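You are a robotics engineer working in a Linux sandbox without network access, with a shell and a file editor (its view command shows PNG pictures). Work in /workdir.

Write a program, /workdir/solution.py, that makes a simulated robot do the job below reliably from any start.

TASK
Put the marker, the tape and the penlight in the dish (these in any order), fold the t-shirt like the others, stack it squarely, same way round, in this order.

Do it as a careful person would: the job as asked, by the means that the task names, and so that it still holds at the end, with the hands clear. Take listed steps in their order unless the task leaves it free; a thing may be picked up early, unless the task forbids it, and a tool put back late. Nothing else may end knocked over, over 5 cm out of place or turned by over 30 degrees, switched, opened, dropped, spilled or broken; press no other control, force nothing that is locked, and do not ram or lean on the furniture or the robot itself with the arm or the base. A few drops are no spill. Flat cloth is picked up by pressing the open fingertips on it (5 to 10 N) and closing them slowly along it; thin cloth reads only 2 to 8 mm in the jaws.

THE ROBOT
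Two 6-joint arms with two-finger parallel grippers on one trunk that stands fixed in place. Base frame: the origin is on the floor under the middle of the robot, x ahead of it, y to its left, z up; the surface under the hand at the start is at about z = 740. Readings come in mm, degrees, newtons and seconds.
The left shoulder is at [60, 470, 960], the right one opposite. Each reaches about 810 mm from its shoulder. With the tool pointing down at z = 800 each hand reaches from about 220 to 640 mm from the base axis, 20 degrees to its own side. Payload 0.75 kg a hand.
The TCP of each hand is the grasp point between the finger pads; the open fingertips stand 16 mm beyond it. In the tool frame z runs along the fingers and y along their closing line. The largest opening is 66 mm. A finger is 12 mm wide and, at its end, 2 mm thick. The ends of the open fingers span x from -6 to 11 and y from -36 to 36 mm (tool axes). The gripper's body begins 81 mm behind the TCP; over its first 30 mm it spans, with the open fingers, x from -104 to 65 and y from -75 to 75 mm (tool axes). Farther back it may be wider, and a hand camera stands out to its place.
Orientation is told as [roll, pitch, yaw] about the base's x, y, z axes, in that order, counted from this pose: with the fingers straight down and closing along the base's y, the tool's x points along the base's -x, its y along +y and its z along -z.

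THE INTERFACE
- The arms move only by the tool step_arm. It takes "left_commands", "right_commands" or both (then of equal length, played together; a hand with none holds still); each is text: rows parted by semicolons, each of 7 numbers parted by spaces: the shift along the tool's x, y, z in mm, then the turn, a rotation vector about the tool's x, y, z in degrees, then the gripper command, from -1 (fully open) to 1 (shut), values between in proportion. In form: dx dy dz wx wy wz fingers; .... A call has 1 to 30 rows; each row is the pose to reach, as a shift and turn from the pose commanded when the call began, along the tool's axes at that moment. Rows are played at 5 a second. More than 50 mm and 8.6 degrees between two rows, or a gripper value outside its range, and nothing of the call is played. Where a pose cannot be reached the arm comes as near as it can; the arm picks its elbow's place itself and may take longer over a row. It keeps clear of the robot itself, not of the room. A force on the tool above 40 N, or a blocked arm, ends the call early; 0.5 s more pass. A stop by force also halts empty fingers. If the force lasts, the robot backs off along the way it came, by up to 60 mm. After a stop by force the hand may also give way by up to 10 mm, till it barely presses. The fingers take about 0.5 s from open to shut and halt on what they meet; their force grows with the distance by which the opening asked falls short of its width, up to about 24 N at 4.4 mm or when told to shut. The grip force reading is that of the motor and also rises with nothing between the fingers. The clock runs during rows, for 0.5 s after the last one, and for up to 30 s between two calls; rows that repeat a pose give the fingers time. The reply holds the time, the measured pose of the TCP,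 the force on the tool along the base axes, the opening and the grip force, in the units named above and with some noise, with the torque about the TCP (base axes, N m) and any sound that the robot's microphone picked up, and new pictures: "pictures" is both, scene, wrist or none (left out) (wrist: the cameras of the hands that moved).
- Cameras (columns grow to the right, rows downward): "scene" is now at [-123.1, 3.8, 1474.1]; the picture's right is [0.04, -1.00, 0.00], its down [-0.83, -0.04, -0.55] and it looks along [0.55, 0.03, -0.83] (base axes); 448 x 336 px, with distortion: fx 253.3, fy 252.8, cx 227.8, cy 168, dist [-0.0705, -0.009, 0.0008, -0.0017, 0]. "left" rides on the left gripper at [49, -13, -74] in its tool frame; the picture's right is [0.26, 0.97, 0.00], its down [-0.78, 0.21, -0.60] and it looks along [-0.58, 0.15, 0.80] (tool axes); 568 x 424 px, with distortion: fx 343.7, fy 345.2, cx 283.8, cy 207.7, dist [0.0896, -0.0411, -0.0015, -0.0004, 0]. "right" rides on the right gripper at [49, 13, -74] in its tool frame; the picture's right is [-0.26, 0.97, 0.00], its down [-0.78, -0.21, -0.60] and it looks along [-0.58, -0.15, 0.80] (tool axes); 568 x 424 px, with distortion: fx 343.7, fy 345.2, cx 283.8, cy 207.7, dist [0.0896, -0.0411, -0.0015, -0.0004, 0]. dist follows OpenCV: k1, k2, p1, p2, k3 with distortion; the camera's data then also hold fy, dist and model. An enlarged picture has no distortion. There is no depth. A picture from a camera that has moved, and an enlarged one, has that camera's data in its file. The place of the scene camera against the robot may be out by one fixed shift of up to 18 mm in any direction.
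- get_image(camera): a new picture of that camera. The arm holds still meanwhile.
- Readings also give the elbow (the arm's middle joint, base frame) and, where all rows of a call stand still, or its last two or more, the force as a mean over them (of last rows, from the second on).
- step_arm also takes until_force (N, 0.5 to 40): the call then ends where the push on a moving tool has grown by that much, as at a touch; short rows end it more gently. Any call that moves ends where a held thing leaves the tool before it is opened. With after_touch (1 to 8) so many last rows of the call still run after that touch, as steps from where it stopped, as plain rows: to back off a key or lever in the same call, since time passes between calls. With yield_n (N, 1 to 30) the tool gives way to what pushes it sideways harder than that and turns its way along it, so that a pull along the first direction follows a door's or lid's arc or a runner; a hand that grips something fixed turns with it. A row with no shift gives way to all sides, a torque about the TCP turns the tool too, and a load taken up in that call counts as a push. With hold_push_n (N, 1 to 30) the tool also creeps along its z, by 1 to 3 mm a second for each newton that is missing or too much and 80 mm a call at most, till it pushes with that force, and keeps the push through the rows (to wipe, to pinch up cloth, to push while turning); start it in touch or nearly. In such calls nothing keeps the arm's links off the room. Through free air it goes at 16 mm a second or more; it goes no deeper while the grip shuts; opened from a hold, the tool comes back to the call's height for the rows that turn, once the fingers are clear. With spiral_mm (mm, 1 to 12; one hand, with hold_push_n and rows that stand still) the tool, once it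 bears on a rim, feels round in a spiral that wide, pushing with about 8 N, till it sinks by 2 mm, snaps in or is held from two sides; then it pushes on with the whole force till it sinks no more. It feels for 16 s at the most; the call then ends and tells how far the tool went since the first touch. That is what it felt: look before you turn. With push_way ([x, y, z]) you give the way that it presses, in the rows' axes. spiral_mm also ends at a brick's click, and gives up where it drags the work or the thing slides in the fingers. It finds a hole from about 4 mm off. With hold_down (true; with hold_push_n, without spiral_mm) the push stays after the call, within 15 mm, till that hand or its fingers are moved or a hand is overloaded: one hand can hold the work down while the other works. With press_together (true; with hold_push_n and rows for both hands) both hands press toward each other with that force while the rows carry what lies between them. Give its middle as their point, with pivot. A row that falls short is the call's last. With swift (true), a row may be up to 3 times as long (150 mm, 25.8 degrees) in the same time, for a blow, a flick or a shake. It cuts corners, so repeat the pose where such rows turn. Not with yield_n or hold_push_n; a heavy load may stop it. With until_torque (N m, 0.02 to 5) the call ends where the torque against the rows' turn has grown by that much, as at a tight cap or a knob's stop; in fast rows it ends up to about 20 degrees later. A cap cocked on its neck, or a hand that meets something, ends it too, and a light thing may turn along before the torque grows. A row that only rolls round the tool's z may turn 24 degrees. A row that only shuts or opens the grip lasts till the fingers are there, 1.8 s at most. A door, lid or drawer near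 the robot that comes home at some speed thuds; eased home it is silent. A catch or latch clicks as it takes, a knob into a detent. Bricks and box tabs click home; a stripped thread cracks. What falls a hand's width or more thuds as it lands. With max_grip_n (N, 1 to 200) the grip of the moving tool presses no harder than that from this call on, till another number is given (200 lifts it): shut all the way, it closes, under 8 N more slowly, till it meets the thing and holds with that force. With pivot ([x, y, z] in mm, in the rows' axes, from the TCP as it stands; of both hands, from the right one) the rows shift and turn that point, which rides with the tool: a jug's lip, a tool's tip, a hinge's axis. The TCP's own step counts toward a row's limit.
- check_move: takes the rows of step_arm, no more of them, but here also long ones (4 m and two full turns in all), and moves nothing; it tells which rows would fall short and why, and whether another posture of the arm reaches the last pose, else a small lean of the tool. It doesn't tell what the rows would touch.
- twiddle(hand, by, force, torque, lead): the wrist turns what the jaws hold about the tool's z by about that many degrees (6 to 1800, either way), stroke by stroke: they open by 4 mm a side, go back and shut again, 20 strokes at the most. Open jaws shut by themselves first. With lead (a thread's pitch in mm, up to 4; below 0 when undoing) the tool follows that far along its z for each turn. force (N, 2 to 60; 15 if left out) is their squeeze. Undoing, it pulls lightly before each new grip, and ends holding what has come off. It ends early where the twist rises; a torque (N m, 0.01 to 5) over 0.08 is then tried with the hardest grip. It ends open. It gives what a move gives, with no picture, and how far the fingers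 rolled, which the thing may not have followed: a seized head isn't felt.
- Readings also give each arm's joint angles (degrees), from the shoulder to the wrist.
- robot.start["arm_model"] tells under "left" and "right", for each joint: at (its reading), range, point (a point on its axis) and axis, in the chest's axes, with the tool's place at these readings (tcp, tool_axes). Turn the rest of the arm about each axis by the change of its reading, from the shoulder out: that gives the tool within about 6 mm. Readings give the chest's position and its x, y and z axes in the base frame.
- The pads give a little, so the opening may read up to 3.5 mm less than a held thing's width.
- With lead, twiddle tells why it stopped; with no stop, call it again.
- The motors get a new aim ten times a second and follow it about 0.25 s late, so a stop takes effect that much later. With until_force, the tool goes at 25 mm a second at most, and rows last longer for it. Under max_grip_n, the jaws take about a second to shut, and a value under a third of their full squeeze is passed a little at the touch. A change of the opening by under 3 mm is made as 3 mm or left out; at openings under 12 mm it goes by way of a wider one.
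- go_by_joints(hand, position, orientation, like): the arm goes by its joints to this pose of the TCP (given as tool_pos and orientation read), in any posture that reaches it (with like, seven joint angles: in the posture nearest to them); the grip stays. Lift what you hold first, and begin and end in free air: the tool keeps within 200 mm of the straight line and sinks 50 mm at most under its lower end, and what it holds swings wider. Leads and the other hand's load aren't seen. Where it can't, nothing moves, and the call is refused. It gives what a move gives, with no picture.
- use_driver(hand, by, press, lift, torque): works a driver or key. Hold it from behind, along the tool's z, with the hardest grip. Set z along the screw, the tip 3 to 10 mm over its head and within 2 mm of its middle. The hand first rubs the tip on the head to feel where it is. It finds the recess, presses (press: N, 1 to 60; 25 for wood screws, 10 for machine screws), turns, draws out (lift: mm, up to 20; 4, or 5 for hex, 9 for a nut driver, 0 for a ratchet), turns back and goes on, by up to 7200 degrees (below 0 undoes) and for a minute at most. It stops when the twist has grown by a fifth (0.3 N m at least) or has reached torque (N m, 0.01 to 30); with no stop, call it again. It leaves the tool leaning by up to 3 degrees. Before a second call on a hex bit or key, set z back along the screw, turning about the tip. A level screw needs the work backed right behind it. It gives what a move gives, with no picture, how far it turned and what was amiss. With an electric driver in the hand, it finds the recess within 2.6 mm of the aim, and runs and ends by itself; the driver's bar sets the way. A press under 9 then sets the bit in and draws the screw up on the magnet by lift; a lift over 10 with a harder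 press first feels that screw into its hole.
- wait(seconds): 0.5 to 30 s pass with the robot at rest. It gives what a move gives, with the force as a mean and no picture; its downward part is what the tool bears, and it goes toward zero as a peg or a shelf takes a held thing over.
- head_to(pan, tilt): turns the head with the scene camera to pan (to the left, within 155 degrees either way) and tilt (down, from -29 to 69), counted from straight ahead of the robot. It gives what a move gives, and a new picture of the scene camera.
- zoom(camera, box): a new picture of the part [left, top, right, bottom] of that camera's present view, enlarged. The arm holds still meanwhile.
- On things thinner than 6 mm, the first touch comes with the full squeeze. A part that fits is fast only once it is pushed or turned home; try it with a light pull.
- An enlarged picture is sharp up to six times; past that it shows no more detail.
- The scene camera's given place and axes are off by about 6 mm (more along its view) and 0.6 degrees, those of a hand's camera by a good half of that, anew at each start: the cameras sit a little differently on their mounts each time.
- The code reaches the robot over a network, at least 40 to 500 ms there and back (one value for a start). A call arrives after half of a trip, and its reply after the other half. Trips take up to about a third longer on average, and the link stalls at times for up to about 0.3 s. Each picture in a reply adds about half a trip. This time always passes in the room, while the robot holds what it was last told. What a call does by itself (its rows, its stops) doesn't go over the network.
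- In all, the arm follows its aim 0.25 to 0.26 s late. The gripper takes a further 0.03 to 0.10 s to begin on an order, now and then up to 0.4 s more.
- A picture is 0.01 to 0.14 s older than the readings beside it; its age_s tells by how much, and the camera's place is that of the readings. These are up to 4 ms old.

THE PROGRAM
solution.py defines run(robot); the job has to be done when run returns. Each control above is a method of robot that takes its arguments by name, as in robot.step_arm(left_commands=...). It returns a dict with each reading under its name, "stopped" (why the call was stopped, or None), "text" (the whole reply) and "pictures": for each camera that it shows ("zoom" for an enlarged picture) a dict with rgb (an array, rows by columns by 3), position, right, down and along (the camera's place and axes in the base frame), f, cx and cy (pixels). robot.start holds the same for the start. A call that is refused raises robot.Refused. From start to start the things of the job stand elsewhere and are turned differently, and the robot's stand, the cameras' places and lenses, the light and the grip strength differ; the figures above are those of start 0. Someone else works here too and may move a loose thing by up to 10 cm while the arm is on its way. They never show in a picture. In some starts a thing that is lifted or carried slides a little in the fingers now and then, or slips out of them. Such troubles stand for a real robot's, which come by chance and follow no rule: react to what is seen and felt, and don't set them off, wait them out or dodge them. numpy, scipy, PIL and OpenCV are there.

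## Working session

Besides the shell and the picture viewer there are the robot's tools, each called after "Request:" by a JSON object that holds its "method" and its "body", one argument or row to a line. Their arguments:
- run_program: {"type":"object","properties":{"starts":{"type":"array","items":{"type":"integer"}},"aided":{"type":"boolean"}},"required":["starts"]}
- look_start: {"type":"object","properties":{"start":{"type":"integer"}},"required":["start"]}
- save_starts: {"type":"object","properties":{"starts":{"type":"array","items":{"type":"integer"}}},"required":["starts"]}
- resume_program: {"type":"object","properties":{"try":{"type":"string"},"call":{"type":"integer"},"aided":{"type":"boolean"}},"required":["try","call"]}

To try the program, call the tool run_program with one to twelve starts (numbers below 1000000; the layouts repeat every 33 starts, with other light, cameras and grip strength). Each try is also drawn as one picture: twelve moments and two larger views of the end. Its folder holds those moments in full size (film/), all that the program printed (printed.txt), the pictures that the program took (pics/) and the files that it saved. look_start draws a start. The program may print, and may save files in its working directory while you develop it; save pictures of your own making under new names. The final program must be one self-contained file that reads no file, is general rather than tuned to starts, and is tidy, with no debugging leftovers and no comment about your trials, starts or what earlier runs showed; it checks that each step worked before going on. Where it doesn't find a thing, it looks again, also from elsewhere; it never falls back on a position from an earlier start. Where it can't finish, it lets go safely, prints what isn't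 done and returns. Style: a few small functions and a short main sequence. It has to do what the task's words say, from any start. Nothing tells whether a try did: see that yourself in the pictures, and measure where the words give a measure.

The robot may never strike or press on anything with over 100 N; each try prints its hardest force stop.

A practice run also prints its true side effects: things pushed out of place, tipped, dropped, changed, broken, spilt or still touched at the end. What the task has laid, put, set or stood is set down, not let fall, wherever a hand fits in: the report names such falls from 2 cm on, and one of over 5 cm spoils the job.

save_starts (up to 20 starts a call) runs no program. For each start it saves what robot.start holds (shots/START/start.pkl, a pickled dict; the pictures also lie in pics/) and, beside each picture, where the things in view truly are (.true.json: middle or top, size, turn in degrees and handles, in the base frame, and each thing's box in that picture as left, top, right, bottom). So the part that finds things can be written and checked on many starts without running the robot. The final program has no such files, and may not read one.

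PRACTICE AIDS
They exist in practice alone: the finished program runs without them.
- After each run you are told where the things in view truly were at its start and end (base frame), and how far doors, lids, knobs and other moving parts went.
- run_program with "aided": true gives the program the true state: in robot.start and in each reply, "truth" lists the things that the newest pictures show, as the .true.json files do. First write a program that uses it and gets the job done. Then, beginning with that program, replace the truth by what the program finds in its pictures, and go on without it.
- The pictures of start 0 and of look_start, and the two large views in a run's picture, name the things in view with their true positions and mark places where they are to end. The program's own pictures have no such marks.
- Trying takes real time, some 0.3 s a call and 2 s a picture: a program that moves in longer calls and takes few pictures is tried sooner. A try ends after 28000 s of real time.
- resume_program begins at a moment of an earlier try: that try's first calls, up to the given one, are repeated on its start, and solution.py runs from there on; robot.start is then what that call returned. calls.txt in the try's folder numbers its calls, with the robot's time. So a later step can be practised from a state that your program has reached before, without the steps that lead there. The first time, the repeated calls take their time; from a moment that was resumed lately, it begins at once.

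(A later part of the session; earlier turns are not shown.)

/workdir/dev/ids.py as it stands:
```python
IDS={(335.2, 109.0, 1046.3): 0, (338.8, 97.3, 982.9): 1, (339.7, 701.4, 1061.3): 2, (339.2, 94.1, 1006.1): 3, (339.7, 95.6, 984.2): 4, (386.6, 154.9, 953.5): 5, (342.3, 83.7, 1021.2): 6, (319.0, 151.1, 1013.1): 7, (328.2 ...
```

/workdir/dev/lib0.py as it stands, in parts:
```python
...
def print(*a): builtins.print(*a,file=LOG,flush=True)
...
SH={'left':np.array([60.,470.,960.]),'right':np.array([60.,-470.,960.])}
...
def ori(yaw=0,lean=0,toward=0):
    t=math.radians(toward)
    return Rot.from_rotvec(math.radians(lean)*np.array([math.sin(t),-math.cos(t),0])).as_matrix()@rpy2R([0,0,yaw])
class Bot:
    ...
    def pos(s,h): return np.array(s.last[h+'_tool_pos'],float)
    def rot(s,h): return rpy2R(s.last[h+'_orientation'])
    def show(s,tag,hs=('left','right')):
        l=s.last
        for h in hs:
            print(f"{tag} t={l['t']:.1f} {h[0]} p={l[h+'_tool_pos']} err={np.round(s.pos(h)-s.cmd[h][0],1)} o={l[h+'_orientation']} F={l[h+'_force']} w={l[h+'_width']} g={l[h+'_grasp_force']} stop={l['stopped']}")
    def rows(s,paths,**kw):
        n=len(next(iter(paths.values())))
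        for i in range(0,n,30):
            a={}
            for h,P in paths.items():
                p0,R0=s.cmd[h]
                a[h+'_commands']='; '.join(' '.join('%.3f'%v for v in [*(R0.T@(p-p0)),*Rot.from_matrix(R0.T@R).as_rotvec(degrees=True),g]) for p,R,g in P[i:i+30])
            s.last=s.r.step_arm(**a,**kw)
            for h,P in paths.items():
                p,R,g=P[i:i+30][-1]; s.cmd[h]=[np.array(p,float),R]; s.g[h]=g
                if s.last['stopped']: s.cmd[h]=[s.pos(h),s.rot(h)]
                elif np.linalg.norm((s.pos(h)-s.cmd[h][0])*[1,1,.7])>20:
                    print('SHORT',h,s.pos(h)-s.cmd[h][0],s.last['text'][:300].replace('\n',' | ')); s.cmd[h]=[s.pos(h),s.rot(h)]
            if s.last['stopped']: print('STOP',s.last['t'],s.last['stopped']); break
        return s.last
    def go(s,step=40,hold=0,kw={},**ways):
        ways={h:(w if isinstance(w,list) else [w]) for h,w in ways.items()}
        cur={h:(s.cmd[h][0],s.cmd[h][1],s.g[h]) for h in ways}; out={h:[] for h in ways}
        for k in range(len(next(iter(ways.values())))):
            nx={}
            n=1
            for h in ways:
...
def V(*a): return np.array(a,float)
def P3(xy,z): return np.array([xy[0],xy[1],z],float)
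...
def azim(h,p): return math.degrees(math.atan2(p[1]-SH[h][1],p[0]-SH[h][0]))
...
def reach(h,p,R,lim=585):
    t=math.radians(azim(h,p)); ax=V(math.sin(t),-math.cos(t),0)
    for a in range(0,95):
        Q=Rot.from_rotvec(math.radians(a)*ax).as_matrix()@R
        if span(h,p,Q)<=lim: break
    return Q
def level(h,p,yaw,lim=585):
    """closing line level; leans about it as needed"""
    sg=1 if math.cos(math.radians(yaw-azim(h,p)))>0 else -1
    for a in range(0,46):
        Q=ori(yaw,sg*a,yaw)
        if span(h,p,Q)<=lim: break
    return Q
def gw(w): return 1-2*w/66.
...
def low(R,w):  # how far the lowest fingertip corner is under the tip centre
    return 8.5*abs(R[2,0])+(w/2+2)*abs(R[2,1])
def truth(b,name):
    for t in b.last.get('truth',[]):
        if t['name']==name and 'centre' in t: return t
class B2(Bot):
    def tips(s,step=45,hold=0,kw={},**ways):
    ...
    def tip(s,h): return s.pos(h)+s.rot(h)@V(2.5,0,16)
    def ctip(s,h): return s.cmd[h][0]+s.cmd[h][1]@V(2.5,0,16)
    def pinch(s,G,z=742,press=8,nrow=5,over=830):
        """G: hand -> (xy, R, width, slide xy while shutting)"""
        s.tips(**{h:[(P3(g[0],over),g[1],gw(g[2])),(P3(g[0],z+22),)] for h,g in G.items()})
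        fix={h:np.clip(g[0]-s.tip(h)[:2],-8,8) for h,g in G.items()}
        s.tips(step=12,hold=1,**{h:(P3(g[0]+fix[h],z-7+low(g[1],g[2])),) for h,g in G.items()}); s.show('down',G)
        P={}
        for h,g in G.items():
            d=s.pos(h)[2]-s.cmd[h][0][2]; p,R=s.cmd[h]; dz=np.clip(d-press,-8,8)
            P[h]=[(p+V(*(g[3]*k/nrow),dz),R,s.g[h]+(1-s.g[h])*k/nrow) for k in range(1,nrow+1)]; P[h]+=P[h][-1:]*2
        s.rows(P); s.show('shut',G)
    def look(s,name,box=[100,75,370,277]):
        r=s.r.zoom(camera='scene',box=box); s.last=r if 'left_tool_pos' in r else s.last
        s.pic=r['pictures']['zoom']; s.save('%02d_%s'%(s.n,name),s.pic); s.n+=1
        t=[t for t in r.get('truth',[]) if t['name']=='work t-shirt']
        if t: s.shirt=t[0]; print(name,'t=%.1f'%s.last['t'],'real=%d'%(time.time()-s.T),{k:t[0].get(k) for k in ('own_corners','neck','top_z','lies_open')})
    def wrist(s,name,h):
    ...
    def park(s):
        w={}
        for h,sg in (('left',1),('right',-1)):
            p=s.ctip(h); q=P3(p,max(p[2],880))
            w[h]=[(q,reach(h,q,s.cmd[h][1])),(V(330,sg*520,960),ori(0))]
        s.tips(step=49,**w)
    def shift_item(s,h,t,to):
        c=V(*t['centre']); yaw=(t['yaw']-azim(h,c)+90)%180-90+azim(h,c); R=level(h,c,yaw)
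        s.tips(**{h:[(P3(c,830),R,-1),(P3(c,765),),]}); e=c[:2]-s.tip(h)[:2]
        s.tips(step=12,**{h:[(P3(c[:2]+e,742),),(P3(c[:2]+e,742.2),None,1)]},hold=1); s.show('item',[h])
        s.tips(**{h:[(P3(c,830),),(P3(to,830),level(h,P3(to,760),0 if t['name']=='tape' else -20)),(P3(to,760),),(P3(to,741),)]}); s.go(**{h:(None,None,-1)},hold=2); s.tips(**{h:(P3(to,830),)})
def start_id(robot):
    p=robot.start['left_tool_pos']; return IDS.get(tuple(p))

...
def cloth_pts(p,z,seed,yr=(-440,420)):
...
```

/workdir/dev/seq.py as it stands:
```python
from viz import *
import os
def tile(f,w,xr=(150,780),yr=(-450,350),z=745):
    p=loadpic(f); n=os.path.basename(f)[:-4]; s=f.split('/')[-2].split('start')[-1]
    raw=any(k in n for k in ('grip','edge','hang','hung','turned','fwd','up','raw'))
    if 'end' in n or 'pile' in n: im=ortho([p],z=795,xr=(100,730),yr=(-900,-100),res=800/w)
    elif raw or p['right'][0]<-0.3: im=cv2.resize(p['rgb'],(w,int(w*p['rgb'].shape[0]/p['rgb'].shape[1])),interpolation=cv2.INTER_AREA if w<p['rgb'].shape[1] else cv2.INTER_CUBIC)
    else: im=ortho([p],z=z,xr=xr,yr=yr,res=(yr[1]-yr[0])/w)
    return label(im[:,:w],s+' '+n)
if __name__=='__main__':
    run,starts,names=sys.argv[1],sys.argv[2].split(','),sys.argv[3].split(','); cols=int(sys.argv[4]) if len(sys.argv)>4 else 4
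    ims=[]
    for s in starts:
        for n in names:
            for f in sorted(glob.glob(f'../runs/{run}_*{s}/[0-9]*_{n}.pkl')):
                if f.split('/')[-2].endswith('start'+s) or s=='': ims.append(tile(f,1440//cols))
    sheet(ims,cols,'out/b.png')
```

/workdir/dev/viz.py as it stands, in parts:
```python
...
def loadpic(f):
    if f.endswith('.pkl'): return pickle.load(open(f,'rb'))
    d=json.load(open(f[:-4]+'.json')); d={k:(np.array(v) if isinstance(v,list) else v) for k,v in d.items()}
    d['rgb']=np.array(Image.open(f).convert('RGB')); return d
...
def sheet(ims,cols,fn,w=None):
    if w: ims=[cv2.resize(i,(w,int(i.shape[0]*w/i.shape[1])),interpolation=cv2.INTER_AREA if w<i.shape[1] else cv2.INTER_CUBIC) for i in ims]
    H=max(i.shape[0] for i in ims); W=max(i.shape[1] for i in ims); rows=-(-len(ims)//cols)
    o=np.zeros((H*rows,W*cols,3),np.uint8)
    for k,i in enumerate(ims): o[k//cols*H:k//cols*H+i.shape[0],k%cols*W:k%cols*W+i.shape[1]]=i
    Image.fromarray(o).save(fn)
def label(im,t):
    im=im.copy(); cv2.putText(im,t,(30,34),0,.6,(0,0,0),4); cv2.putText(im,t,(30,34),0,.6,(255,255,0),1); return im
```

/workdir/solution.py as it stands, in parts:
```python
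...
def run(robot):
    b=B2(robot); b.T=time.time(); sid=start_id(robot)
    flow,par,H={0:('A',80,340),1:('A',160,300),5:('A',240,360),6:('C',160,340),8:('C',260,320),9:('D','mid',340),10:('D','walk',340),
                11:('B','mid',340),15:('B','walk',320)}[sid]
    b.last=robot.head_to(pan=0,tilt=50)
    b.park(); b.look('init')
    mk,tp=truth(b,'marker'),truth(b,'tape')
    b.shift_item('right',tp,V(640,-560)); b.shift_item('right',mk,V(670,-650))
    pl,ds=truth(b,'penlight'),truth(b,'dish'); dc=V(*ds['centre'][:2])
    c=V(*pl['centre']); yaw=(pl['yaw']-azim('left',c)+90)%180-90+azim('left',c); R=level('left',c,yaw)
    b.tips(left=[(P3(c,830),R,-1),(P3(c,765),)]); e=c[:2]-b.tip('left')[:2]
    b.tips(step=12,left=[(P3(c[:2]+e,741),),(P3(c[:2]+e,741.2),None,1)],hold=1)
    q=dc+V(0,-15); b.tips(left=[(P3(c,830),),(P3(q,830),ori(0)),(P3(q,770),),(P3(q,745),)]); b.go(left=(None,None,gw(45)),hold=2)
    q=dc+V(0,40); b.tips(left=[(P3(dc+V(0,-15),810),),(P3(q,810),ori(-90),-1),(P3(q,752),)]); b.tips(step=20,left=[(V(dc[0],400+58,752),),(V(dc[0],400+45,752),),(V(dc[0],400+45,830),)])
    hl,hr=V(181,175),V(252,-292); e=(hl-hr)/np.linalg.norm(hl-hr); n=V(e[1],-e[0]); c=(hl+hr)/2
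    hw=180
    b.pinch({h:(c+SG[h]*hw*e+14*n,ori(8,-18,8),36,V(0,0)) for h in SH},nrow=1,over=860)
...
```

View /workdir/dev/out/b.png

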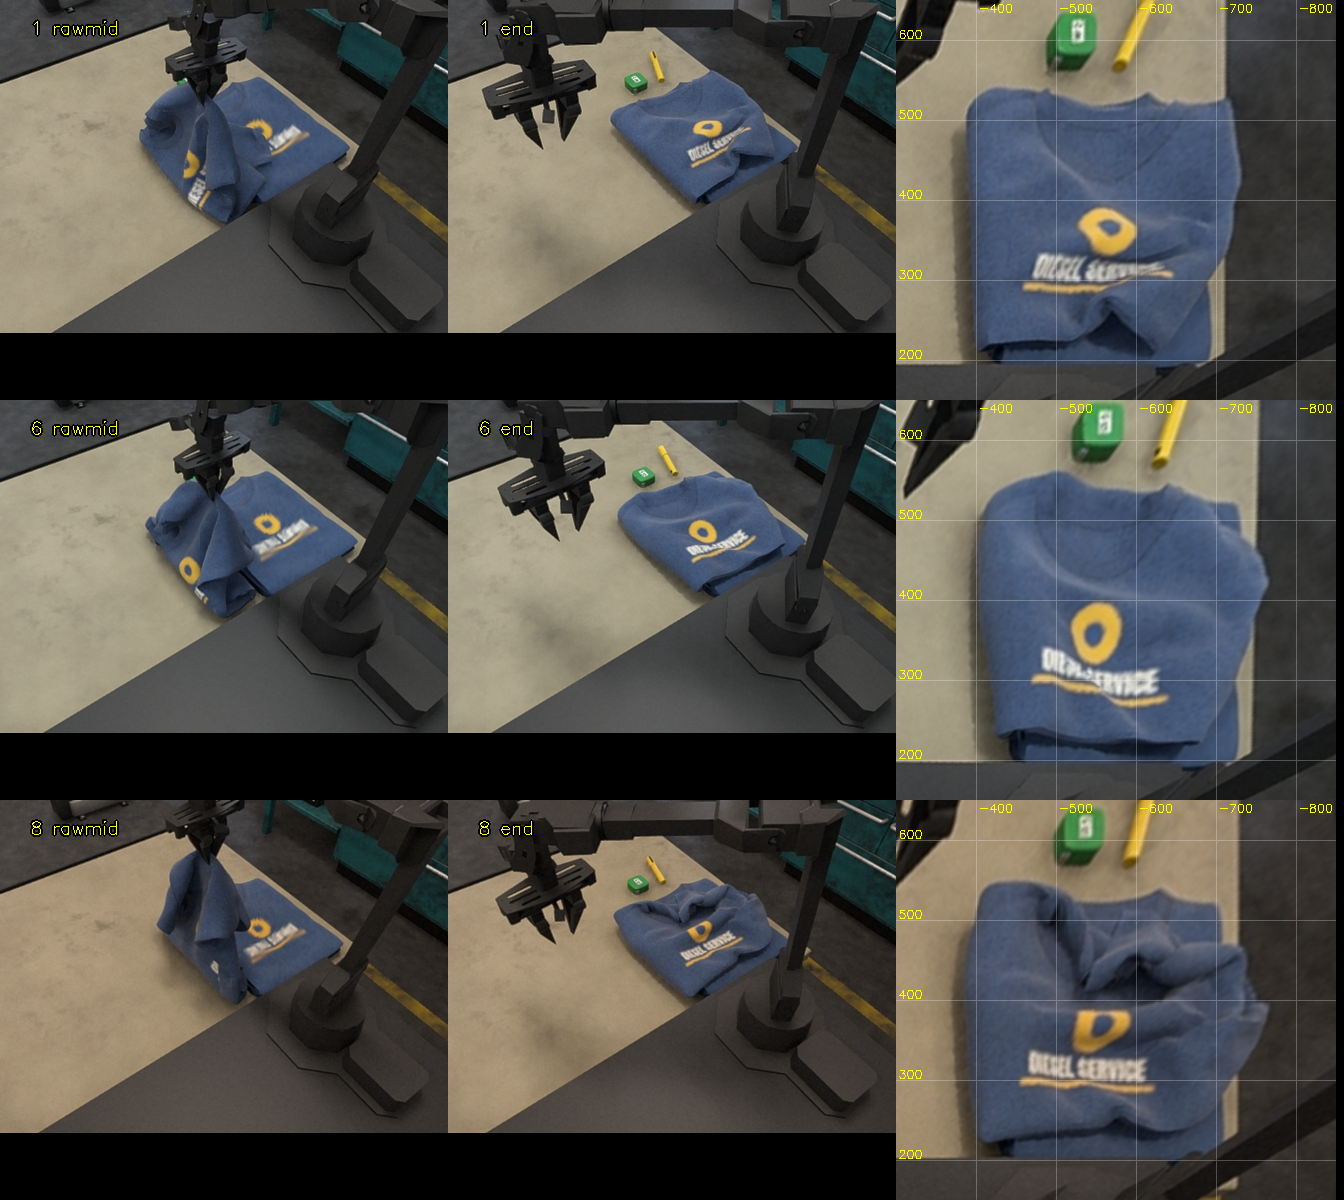

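View /workdir/runs/010_start1/film.png

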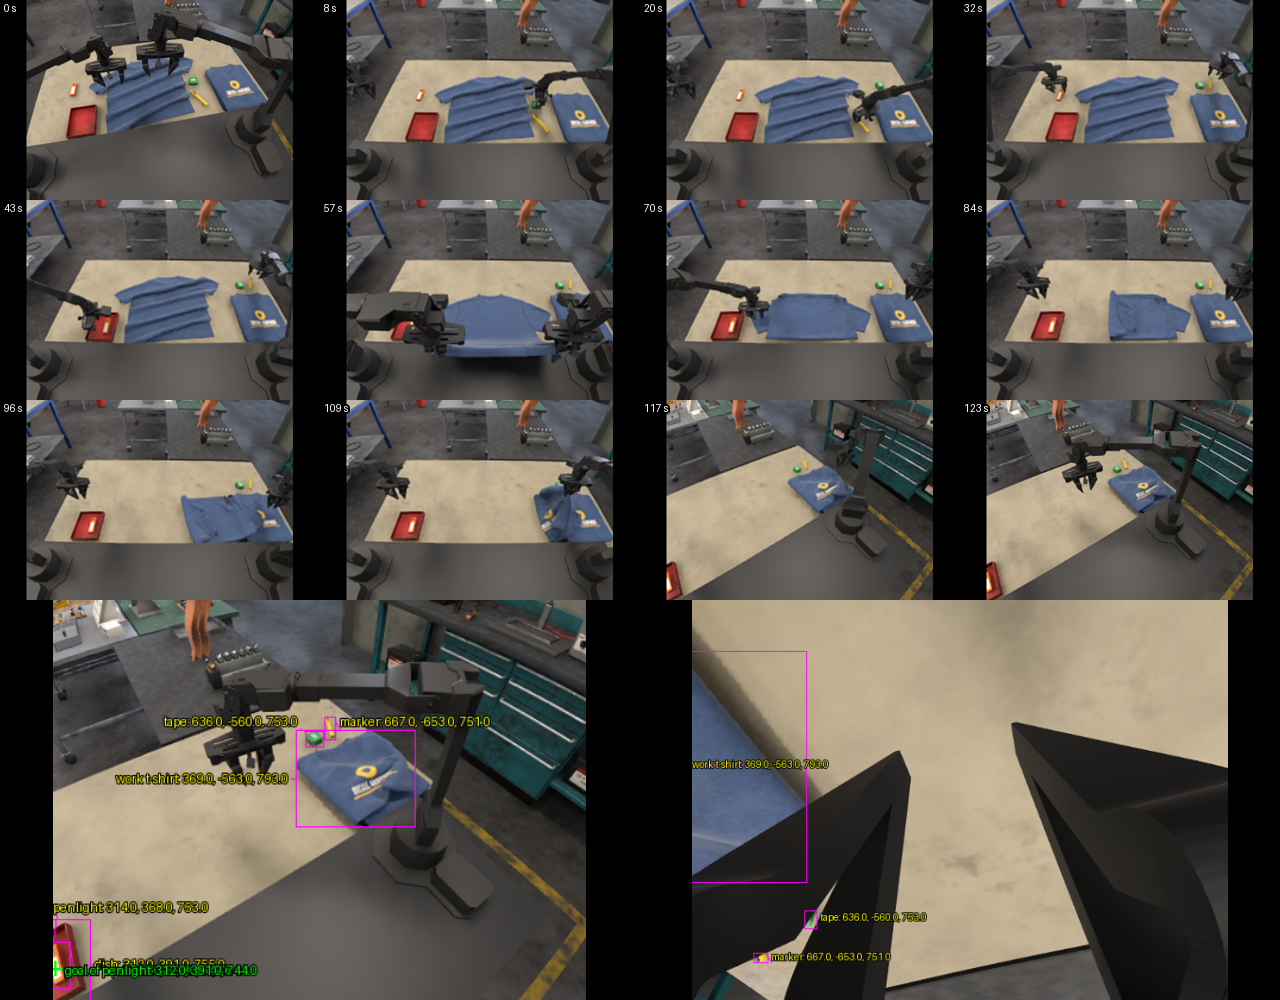

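```bash
cd /workdir/dev; python3 seq.py 010 0,5,9,10,15 half,flap,dragged,end 4; for s in 0 5 9 10; do echo == $s; grep "^down\|^shut" ../runs/010_start$s/log.txt | tail -n +5 | cut -c1-130; done; grep -A0 SHORT ../runs/010_start0/log.txt | head -3 | cut -c1-80
```

```text
== 0
down t=69.3 l p=[342.0, 245.8, 758.4] err=[ 4.1 -5.7  7.4] o=[-1.0, -0.7, 1.5] F=[1.3, 0.6, 12.1] w=34.4 g=1.0 stop=None
shut t=71.3 l p=[343.2, 245.4, 757.9] err=[ 5.3 -6.1  7.5] o=[-1.2, -1.0, 1.5] F=[2.8, -2.0, 13.2] w=3.0 g=23.8 stop=None
down t=84.7 r p=[359.6, -358.9, 762.1] err=[11.1 -6.5 11.1] o=[-1.0, -2.8, 1.4] F=[2.6, 0.0, 3.2] w=34.4 g=0.1 stop=None
shut t=85.9 r p=[356.7, -359.5, 761.3] err=[ 8.2 -7.1  7.2] o=[-1.1, -2.0, 1.5] F=[0.1, 0.2, -0.1] w=0.0 g=17.0 stop=None
down t=98.2 r p=[379.0, -27.3, 876.6] err=[0. 0. 0.] o=[-19.2, -2.1, 0.0] F=[-0.8, -2.1, 1.9] w=49.0 g=0.0 stop=None
shut t=99.4 r p=[377.5, -29.1, 852.8] err=[ -1.5  -1.8 -15.8] o=[-20.4, -1.5, 0.1] F=[8.2, 14.8, -3.0] w=0.0 g=18.2 stop=None
== 5
down t=63.8 l p=[354.9, 238.8, 757.9] err=[ 5.2 -6.2  6.9] o=[-0.9, -0.9, 0.1] F=[0.0, -3.2, 12.4] w=36.7 g=0.2 stop=None
shut t=65.5 l p=[356.3, 239.5, 757.7] err=[ 6.6 -5.5  7.8] o=[-1.2, -1.2, 0.2] F=[1.8, -0.2, 12.9] w=3.1 g=32.5 stop=None
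down t=77.8 r p=[358.1, -367.6, 762.3] err=[12.2 -5.6 11.3] o=[-0.6, -2.6, 0.1] F=[1.7, 1.1, 3.4] w=37.0 g=0.0 stop=None
shut t=78.9 r p=[356.1, -368.6, 762.0] err=[10.2 -6.6  7.7] o=[-0.8, -2.0, 0.1] F=[1.2, 0.1, -1.8] w=0.0 g=26.1 stop=None
down t=90.9 r p=[378.0, -25.5, 871.6] err=[0. 0. 0.] o=[-19.3, -2.1, 0.1] F=[0.2, 0.9, -0.8] w=49.0 g=0.0 stop=None
shut t=92.0 r p=[375.6, -29.5, 851.5] err=[ -2.4  -4.  -12.1] o=[-20.6, -1.4, 0.3] F=[6.5, 10.7, -3.0] w=0.0 g=24.6 stop=None
== 9
down t=77.2 r p=[354.0, -358.1, 761.6] err=[11.2 -2.7 10.6] o=[-0.9, -2.8, 0.9] F=[1.4, 0.6, 3.5] w=36.6 g=0.0 stop=None
shut t=79.2 r p=[352.0, -358.4, 761.2] err=[ 9.2 -3.   7.6] o=[-0.9, -2.3, 0.8] F=[2.3, 1.1, 1.3] w=0.0 g=19.4 stop=None
down t=93.9 l p=[341.5, 245.9, 758.2] err=[ 2.3 -5.2  7.2] o=[-0.9, -0.3, 1.1] F=[-0.7, 0.4, 11.8] w=34.5 g=0.2 stop=None
shut t=100.2 l p=[342.6, 246.1, 757.4] err=[ 3.4 -5.   7.2] o=[-0.9, -0.6, 1.2] F=[-1.2, 1.0, 13.5] w=4.2 g=4.3 stop=None
down t=114.4 r p=[363.5, -386.1, 763.2] err=[11.  -1.2 12.2] o=[-0.5, -2.9, -0.3] F=[2.1, 0.5, 2.5] w=49.8 g=0.1 stop=None
shut t=115.9 r p=[360.0, -387.1, 762.7] err=[ 7.5 -2.2  7.5] o=[-0.8, -2.1, 0.2] F=[2.3, 1.2, -3.8] w=0.0 g=20.2 stop=None
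== 10
down t=68.0 r p=[330.7, -364.0, 758.6] err=[6.4 5.  7.6] o=[0.8, -1.2, -1.3] F=[0.3, 0.2, 20.4] w=36.1 g=0.1 stop=None
shut t=70.0 r p=[331.0, -365.4, 758.1] err=[6.7 3.6 7.5] o=[1.0, -1.0, -1.4] F=[-2.6, -1.5, 17.5] w=2.9 g=29.1 stop=None
down t=83.0 l p=[341.7, 237.6, 757.7] err=[ 2.1 -5.3  6.7] o=[-0.9, -0.6, -1.2] F=[1.3, -1.0, 13.7] w=34.4 g=1.3 stop=None
shut t=84.2 l p=[342.1, 237.6, 757.7] err=[ 2.5 -5.3  8. ] o=[-0.9, -0.6, -1.2] F=[-2.9, 1.3, 12.8] w=3.8 g=9.7 stop=None
down t=97.3 r p=[352.2, -183.2, 761.0] err=[ 4.6  5.3 10. ] o=[0.8, -0.7, 0.0] F=[-0.4, -0.3, 12.6] w=50.1 g=0.1 stop=None
shut t=99.0 r p=[353.8, -180.6, 763.1] err=[ 6.2  7.9 10.1] o=[1.3, -1.4, 0.1] F=[1.6, 2.4, 13.9] w=8.8 g=31.2 stop=None
down t=110.8 r p=[499.7, -415.0, 765.5] err=[ 8.4 13.9 14.5] o=[1.0, -1.8, 0.7] F=[0.5, 3.5, 17.0] w=49.9 g=0.1 stop=None
shut t=112.5 r p=[496.4, -419.9, 763.6] err=[5.1 9.  6.1] o=[0.9, -1.0, 0.8] F=[1.7, 2.0, 8.9] w=7.5 g=31.1 stop=None
down t=123.5 r p=[252.2, -398.5, 765.5] err=[0. 0. 0.] o=[0.6, 16.7, -1.2] F=[-0.9, -0.6, 5.8] w=49.9 g=0.0 stop=stopped in row 4 
shut t=125.2 r p=[254.4, -400.6, 763.4] err=[ 2.2 -2.1  5.9] o=[0.8, 16.2, -1.1] F=[-2.3, -4.0, 20.2] w=1.6 g=1.6 stop=None
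down t=134.8 r p=[496.1, -536.2, 795.7] err=[2.4 3.3 5.7] o=[0.5, -0.4, 0.4] F=[1.9, 0.8, 5.1] w=51.1 g=0.2 stop=None
shut t=136.5 r p=[496.5, -535.6, 792.4] err=[2.8 3.9 4.7] o=[0.6, -0.5, 0.6] F=[1.8, 0.1, 4.9] w=4.5 g=32.7 stop=None
down t=144.8 r p=[250.2, -658.7, 795.2] err=[ 4.7 -0.7  4.1] o=[0.2, 17.5, 0.5] F=[1.0, -0.5, 12.4] w=49.6 g=0.2 stop=None
shut t=146.1 r p=[249.8, -658.7, 794.4] err=[ 4.3 -0.7  7.2] o=[0.0, 17.5, 0.7] F=[0.1, 2.0, 23.6] w=0.0 g=25.6 stop=None
SHORT right [ -5.17781788   6.80957399 -26.20186083] t: 28.6 | left_tool_pos: [3
--
SHORT right [  -1.7        -103.97232229   98.86491807] t: 97.3 | left_tool_pos:
```

View /workdir/dev/out/b.png

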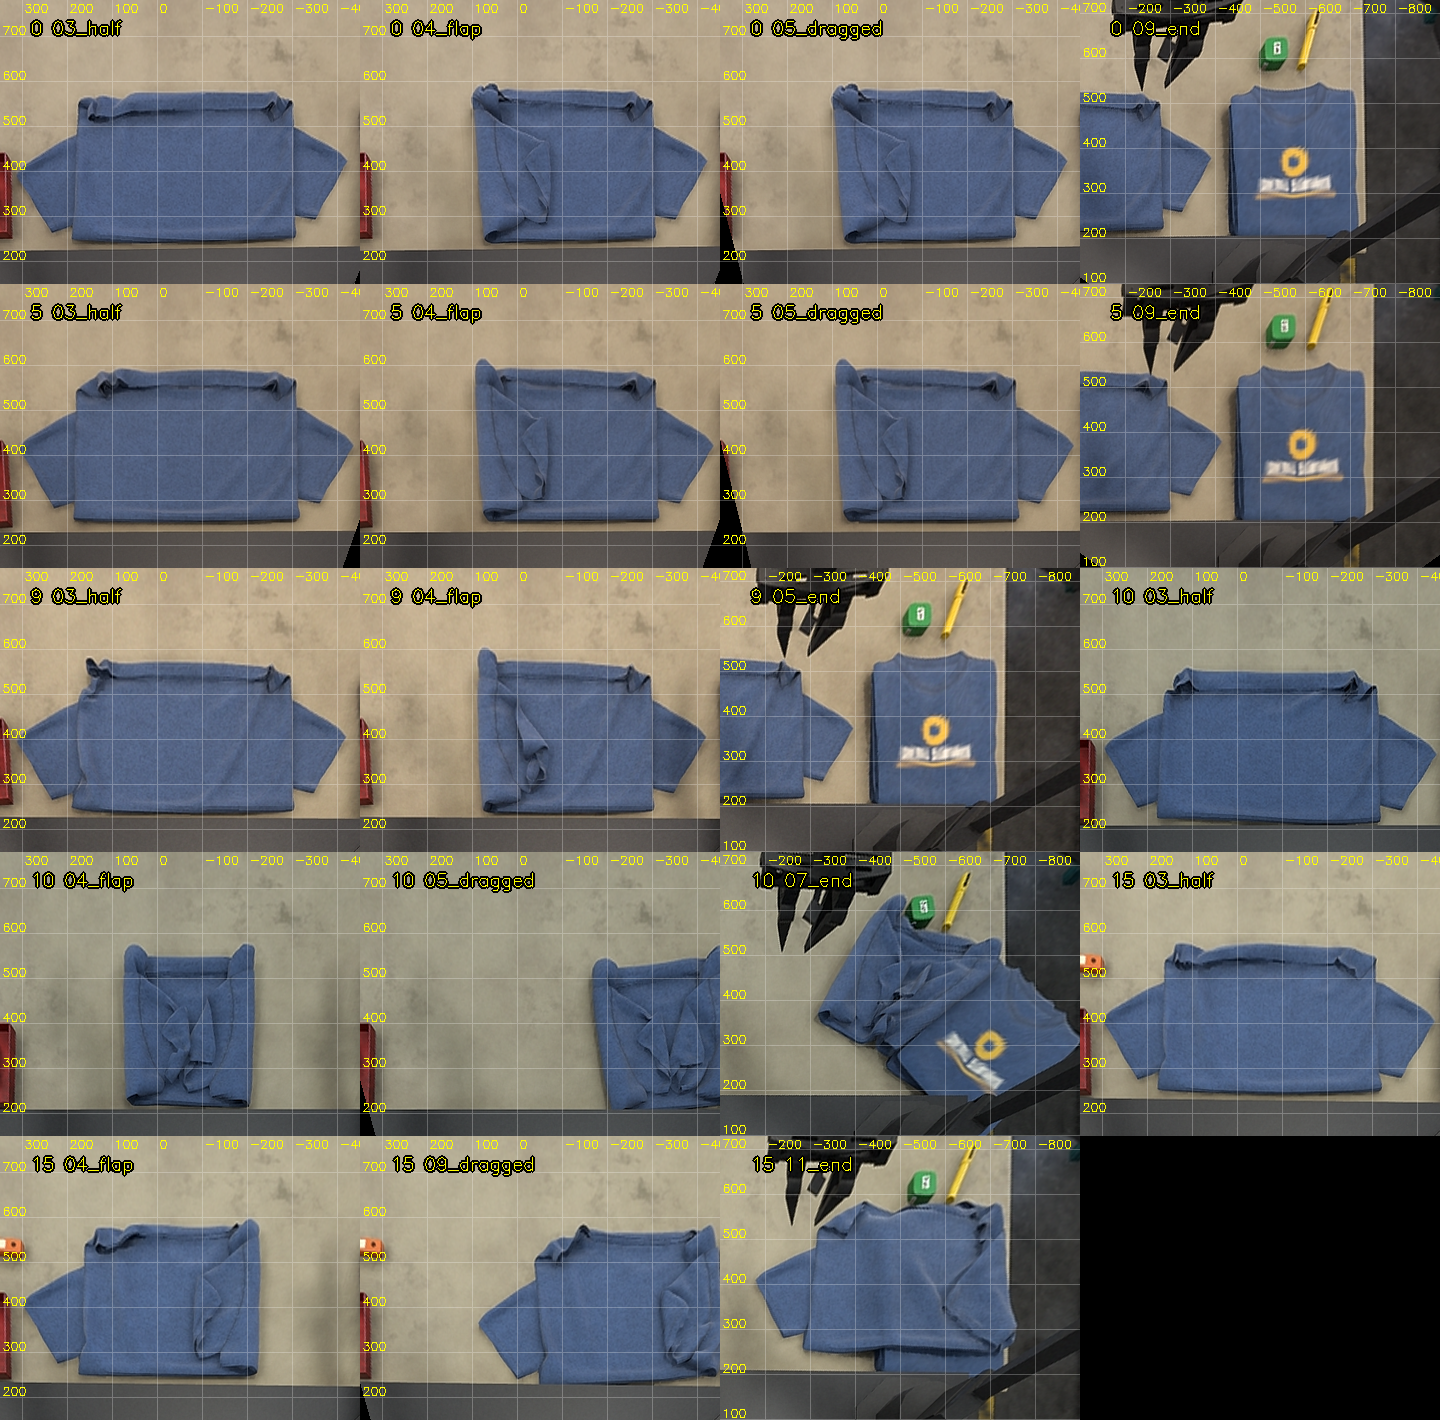

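```bash
cd /workdir/dev; python3 - <<'EOF'
from viz import *
ims=[]
for s,ns in ((11,('flipped','end')),(15,('w1','end')),(1,('dragged',)),(6,('dragged',))):
    for n in ns:
        p=loadpic(glob.glob(f'../runs/010_start{s}/*_{n}.pkl')[0]); ims.append(label(p['rgb'],f'{s} {n}'))
sheet(ims,3,'out/b.png')
EOF
ls ../runs/010_start11/film
```

```text
00_0s.png
01_8s.png
02_20s.png
03_34s.png
04_46s.png
05_59s.png
06_65s.png
07_79s.png
08_89s.png
09_105s.png
10_121s.png
11_123s.png
```

View /workdir/dev/out/b.png

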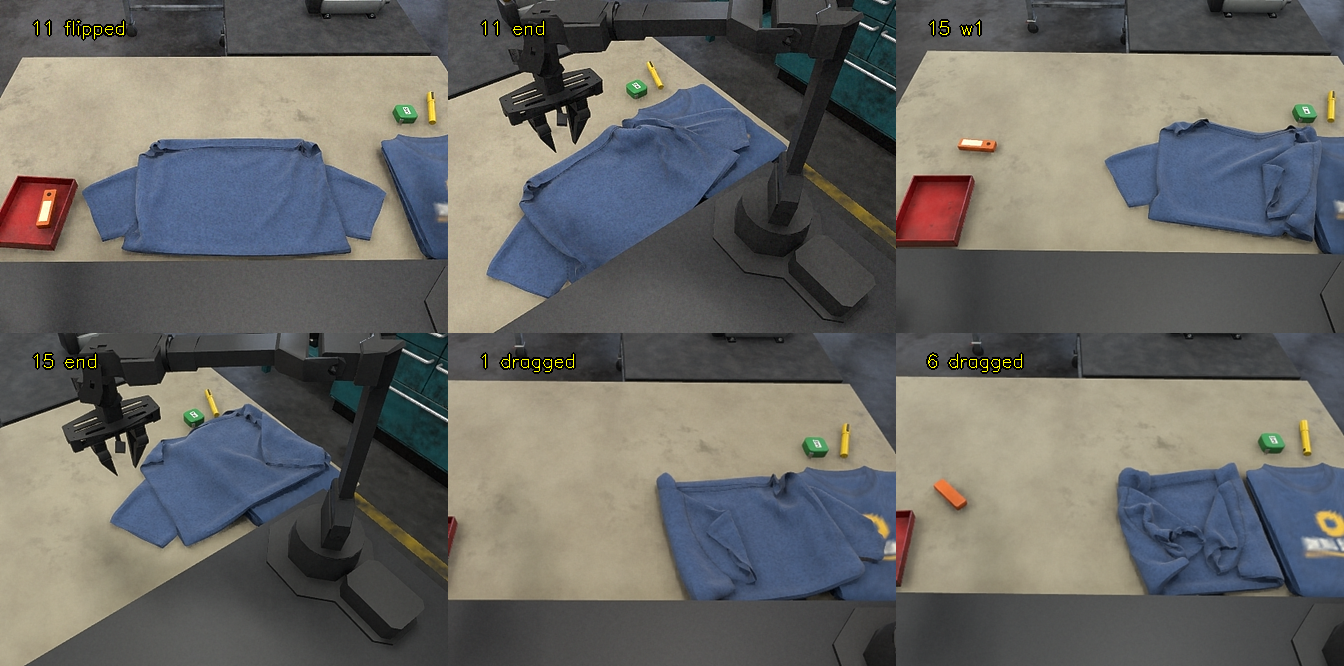

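```bash
cd /workdir; python3 - <<'EOF'
s=open('dev/lib0.py').read()
a=s.index("                elif np.linalg.norm((s.pos(h)"); b=s.index("            if s.last['stopped']: print('STOP'")
s=s[:a]+s[b:]
s=s.replace("def rows(s,paths,**kw):","def rows(s,paths,free=True,**kw):")
s=s.replace("""s.last['stopped']); break
        return s.last""","""s.last['stopped']); break
        far=lambda h: np.linalg.norm(s.pos(h)-s.cmd[h][0])>17
        if free and any(far(h) for h in paths):
            txt=s.last['text']; s.last=s.r.wait(seconds=.6)
            for h in paths:
                if far(h): print('SHORT',h,np.round(s.pos(h)-s.cmd[h][0]),[l for l in txt.split('\\n') if not l.startswith(('left_','right_','chest','head','t:'))]); s.cmd[h]=[s.pos(h),s.rot(h)]
        return s.last""")
a=s.index("    def pinch(s"); b=s.index("    def look(s")
s=s[:a]+'''    def lower(s,T,step=14):
        """T: hand -> fingertip goal, approached from the measured place"""
        s.tips(step=step,hold=1,kw=dict(free=False),**{h:(s.ctip(h)+t-s.tip(h),) for h,t in T.items()})
    def pinch(s,G,z=742,press=6,over=830):
        s.tips(**{h:[(P3(g[0],over),g[1],gw(g[2])),(P3(g[0],z+40),)] for h,g in G.items()})
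        s.lower({h:P3(g[0],z-4+low(g[1],g[2])) for h,g in G.items()}); s.show('down',G)
        P={}
        for h,g in G.items():
            d=s.pos(h)[2]-s.cmd[h][0][2]; p,R=s.cmd[h]
            P[h]=[(p+V(0,0,np.clip(d-press-1.5,-4,8)),R,1)]*2
        s.rows(P,free=False); s.show('shut',G)
'''+s[b:]
s=s.replace("('own_corners','neck','top_z','lies_open')","('own_corners','neck','top_z','corners')")
open('dev/lib0.py','w').write(s)
EOF
cat > dev/e6.py <<'EOF'
SG={'left':1,'right':-1}
def catenary(L,H,mu=.8):
    Lt=np.arange(20,L); a=mu*Lt; sh=np.sqrt(H*H+2*a*H); k=np.argmin(abs(Lt+sh-L))
    return Lt[k]+a[k]*np.arcsinh(sh[k]/a[k])
def arc(p0,p1,hgt,z0,z1,n=8):
    return [P3((p0+p1)/2+(p0-p1)/2*math.cos(a),z0+(z1-z0)*a/math.pi+hgt*math.sin(a)) for a in np.linspace(0,math.pi,n+1)[1:]]
def run(robot):
    b=B2(robot); b.T=time.time(); sid=start_id(robot)
    flow,par,hemrel,W,rel={0:('A',50,'high',36,'air'),1:('A',90,'press',36,'press'),5:('A',130,'high',24,'press'),8:('A',70,'higher',24,'air'),9:('A',110,'higher',30,'press'),
        10:('B2',0,'high',30,'air'),11:('B2',1,'higher',30,'press'),21:('B1',70,'high',30,'press'),25:('B1',110,'higher',30,'air')}[sid]
    b.last=robot.head_to(pan=0,tilt=50)
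    b.park(); b.look('init')
    mk,tp=truth(b,'marker'),truth(b,'tape')
    b.shift_item('right',tp,V(650,-540)); b.shift_item('right',mk,V(675,-630))
    pl,ds=truth(b,'penlight'),truth(b,'dish'); dc=V(*ds['centre'][:2])
    yc={'A':-62,'B2':25,'B1':-35}[flow]; yd={'A':400,'B2':480,'B1':510}[flow]
    c=V(*pl['centre']); yaw=(pl['yaw']-azim('left',c)+90)%180-90+azim('left',c); R=level('left',c,yaw)
    b.tips(left=[(P3(c,830),R,-1),(P3(c,765),)]); b.lower({'left':P3(c,744)}); b.go(left=(None,None,1),hold=1,kw=dict(free=False))
    q=dc+V(0,-15); b.tips(left=[(P3(c,830),),(P3(q,830),ori(0)),(P3(q,770),),(P3(q,745),)]); b.go(left=(None,None,gw(45)),hold=2)
    q=dc+V(0,40); b.tips(left=[(P3(dc+V(0,-15),810),),(P3(q,810),ori(-90),-1),(P3(q,752),)]); b.tips(step=20,left=[(V(dc[0],yd+58,752),),(V(dc[0],yd+45,752),),(V(dc[0],yd+45,830),)])
    hl,hr=V(181,175),V(252,-292); e=(hl-hr)/np.linalg.norm(hl-hr); n=V(e[1],-e[0]); c=(hl+hr)/2
    hw=180
    b.pinch({h:(c+SG[h]*hw*e+16*n,ori(8,-18,8),W,V(0,0)) for h in SH},over=860)
    PL,PR,PF,PN=-443,-729,568,196
    O=PF if flow=='A' else 590; hw=174; H=330
    xh=O+35-catenary(660,H)
    def way(pts): return {h:[(V(x,yc+SG[h]*hw,z),reach(h,V(x,yc+SG[h]*hw,z),ori(0,l,0))) for x,z,l in pts] for h in SH}
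    b.tips(**way([(250,830,-18),(240,960,-10),(xh,740+H,0)]),step=40); b.look('up')
    xh-=b.shirt['neck'][0]+20-O; b.tips(**way([(xh,740+H,0)]),step=15); b.look('up2')
    def frame():
        oc=np.array(b.shirt['own_corners'])[:,:2]; N=V(*b.shirt['neck'][:2])
        v=oc[2]-oc[3]; v/=np.linalg.norm(v); u=V(v[1],-v[0]); return N+20*u,u,v
    def release(hs,out,how='air',surf=748,w=None):
        if how=='press':
            b.lower({h:P3(b.tip(h),surf-4) for h in hs}); b.show('press',hs)
            b.go(hold=1,kw=dict(free=False),**{h:(None,None,gw(w or W+6)) for h in hs})
            b.tips(**{h:[(b.ctip(h)+V(0,0,30),),(b.ctip(h)+V(*(out*15),90),)] for h in hs}); return
        b.go(hold=1,**{h:(None,None,gw(34)) for h in hs})
        b.tips(**{h:[(b.ctip(h)+V(*(out*12),25),),(b.ctip(h)+V(*(out*15),80),)] for h in hs})
    Ox=frame()[0][0]
    zr,xr={'press':(762,149),'high':(795,150),'higher':(835,165)}[hemrel]
    b.tips(**way([(Ox-365,1070,0),(Ox-290,980,-10),(Ox-215,890,-25),(Ox-xr,zr,-35)]),step=40); b.show('over'); b.look('over')
    release(SH,V(1,0),'press' if hemrel=='press' else 'air')
    b.park(); b.look('half')
    O,u,v=frame(); ang=math.degrees(math.atan2(u[1],u[0])); print('O',O,ang)
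    def S(d,w): return O-d*u+w*v
    def away(h):
        q=V(380,SG[h]*400,900); b.tips(step=49,**{h:(q,ori(0))})
    def cuff(h):
        sg=SG[h]; q=S(208,sg*300)
        b.pinch({h:(q,level(h,P3(q,758),ang),W,V(0,0))}); return q
    def flap(h,wf=143):
        sg=SG[h]; q=cuff(h)
        b.tips(step=35,**{h:[(p,reach(h,p,ori(ang))) for p in arc(q,S(208,sg*(2*wf-300)),100,748,765)]}); b.show('laid',[h])
        release([h],-sg*v,rel,750); away(h)
    def edge(h,q,out,lean=0,W=50,z=742):
        yaw=math.degrees(math.atan2(out[1],out[0]))+90; yaw=(yaw+90)%180-90
        p=q-out*(W/2-10); R=ori(yaw,lean,math.degrees(math.atan2(-out[1],-out[0])))
        if p[0]<235: R=Rot.from_euler('y',18,degrees=True).as_matrix()@R
        R=reach(h,P3(p,760),R)
        b.pinch({h:(p,R,W,V(0,0))},over=850,z=z); return p,R
    def pilelook(name):
        b.tips(right=[(P3(b.ctip('right'),900),),(V(330,-200,1000),ori(0))])
        b.last=robot.head_to(pan=-42,tilt=46); b.look(name,[140,95,330,237])
    def outline(x):
        pts=cloth_pts(b.pic,752,None,yr=(-425,460)); m=abs(pts[:,0]-x)<25; return pts[m,1].min()+off,pts[m,1].max()+off
    pts=cloth_pts(b.pic,745,None,yr=(-425,460)); oc=np.array(b.shirt['own_corners']); off=(oc[2,1]+oc[3,1])/2-(pts[:,1].min()+pts[:,1].max())/2; print('off',off)
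    def corners():
        for k,(x,dx) in enumerate(((PN+62,-22),(PF-85,18))):
            p=V(x,PR+52); b.pinch({'right':(p,ori(0),30,V(0,0))},z=790,over=870)
            b.tips(step=12,right=[(P3(p,800),),(P3(p+V(dx,-24),800),)]); release(['right'],V(0,-1),rel,790,36)
        pilelook('end2')
    def middrag(q):
        p,R=edge('right',q,V(0,-1),lean=15); x=PF-190
        ways=[(P3(p,755),),(V(x,PL+130,757),ori(0,15,90)),(V(x,PL+50,800),),(V(x,PL-40,805),)]
        b.tips(step=25,right=ways); b.look('rawclimb',[200,90,420,255])
        b.tips(step=25,right=[(V(x,PL-100,797),),(V(x,PR+15,797),)]); release(['right'],V(0,-1),rel,790,50)
    if flow=='A':
        flap('left'); b.look('flap')
        q=cuff('right'); dy=-305-O[1]
        b.tips(step=25,right=[(P3(q+V(0,-20),790),),(P3(q+V(0,dy/2),800),),(P3(q+V(PF-O[0],dy+10),792),)]); b.look('rawdrag',[130,75,400,277])
        dy=-305-b.shirt['neck'][1]; b.tips(step=15,right=[(b.ctip('right')+V(0,min(dy,0),0),)]); release(['right'],V(0,-1),rel,783)
        b.tips(right=(V(330,-700,960),ori(0))); b.look('dragged',[130,75,400,277])
        x=PF-195; p,R=edge('right',V(x,outline(x)[1]),V(0,1),lean=20)
        P=arc(p,V(p[0],PR+22),par,748,802,10); ways=[(x,ori(0,20-40*(i+1)/10,-90)) for i,x in enumerate(P)]
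        b.tips(step=35,right=ways); release(['right'],V(0,-1),rel,790,50)
        pilelook('end'); corners()
    if flow=='B1':
        flap('right'); b.look('flap'); x=O[0]-195; y=outline(x)[0]
        p=V(x,y+20); b.pinch({'left':(p,level('left',P3(p,758),-75),36,V(0,0))},over=850); R=b.cmd['left'][1]
        P=arc(p,V(x,y+572-32),par,748,765,10); b.tips(step=35,left=[(q,level('left',q,-75)) for q in P]); release(['left'],V(0,1),rel,752)
        b.tips(left=(V(330,600,960),ori(0))); b.look('flipped',[60,75,330,277])
        middrag(V(x,outline(x)[0])); pilelook('end')
    if flow=='B2':
        flap('right'); b.look('flap')
        G={}
        for h,x in (('right',O[0]-372+45),('left',O[0]-105)):
            y=outline(x)[0]; q=V(x,y+22)
            G[h]=(q,level(h,P3(q,758),-55),36,V(0,0)) if h=='left' else (V(x,y+15),ori(0,15,90),50,V(0,0))
        b.pinch(G,over=850); b.look('rawgrip')
        y0=G['left'][0][1]
        def way2(pts): return {h:[(V(G[h][0][0],y,z),reach(h,V(G[h][0][0],y,z),ori(-55) if h=='left' else ori(0),585)) for y,z in pts] for h in SH}
        yh=-125
        b.tips(step=30,**way2([(y0+10,800),(y0+10,900),(yh-10,985)])); b.show('hung'); b.look('rawhung')
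        b.tips(step=30,**way2([[(yh+40,940),(yh+110,850),(yh+190,800),(yh+262,775)],[(yh+60,970),(yh+150,900),(yh+220,820),(yh+262,775)]][par])); b.show('laid'); b.look('rawlaid')
        release(SH,V(0,1),rel,752); b.park(); b.look('flipped'); x=O[0]-195
        middrag(V(x,outline(x)[0])); pilelook('end')
EOF
cat dev/lib0.py dev/ids.py dev/e6.py > solution.py; python3 -c "import ast;ast.parse(open('solution.py').read())"
```

```text
(no output)
```

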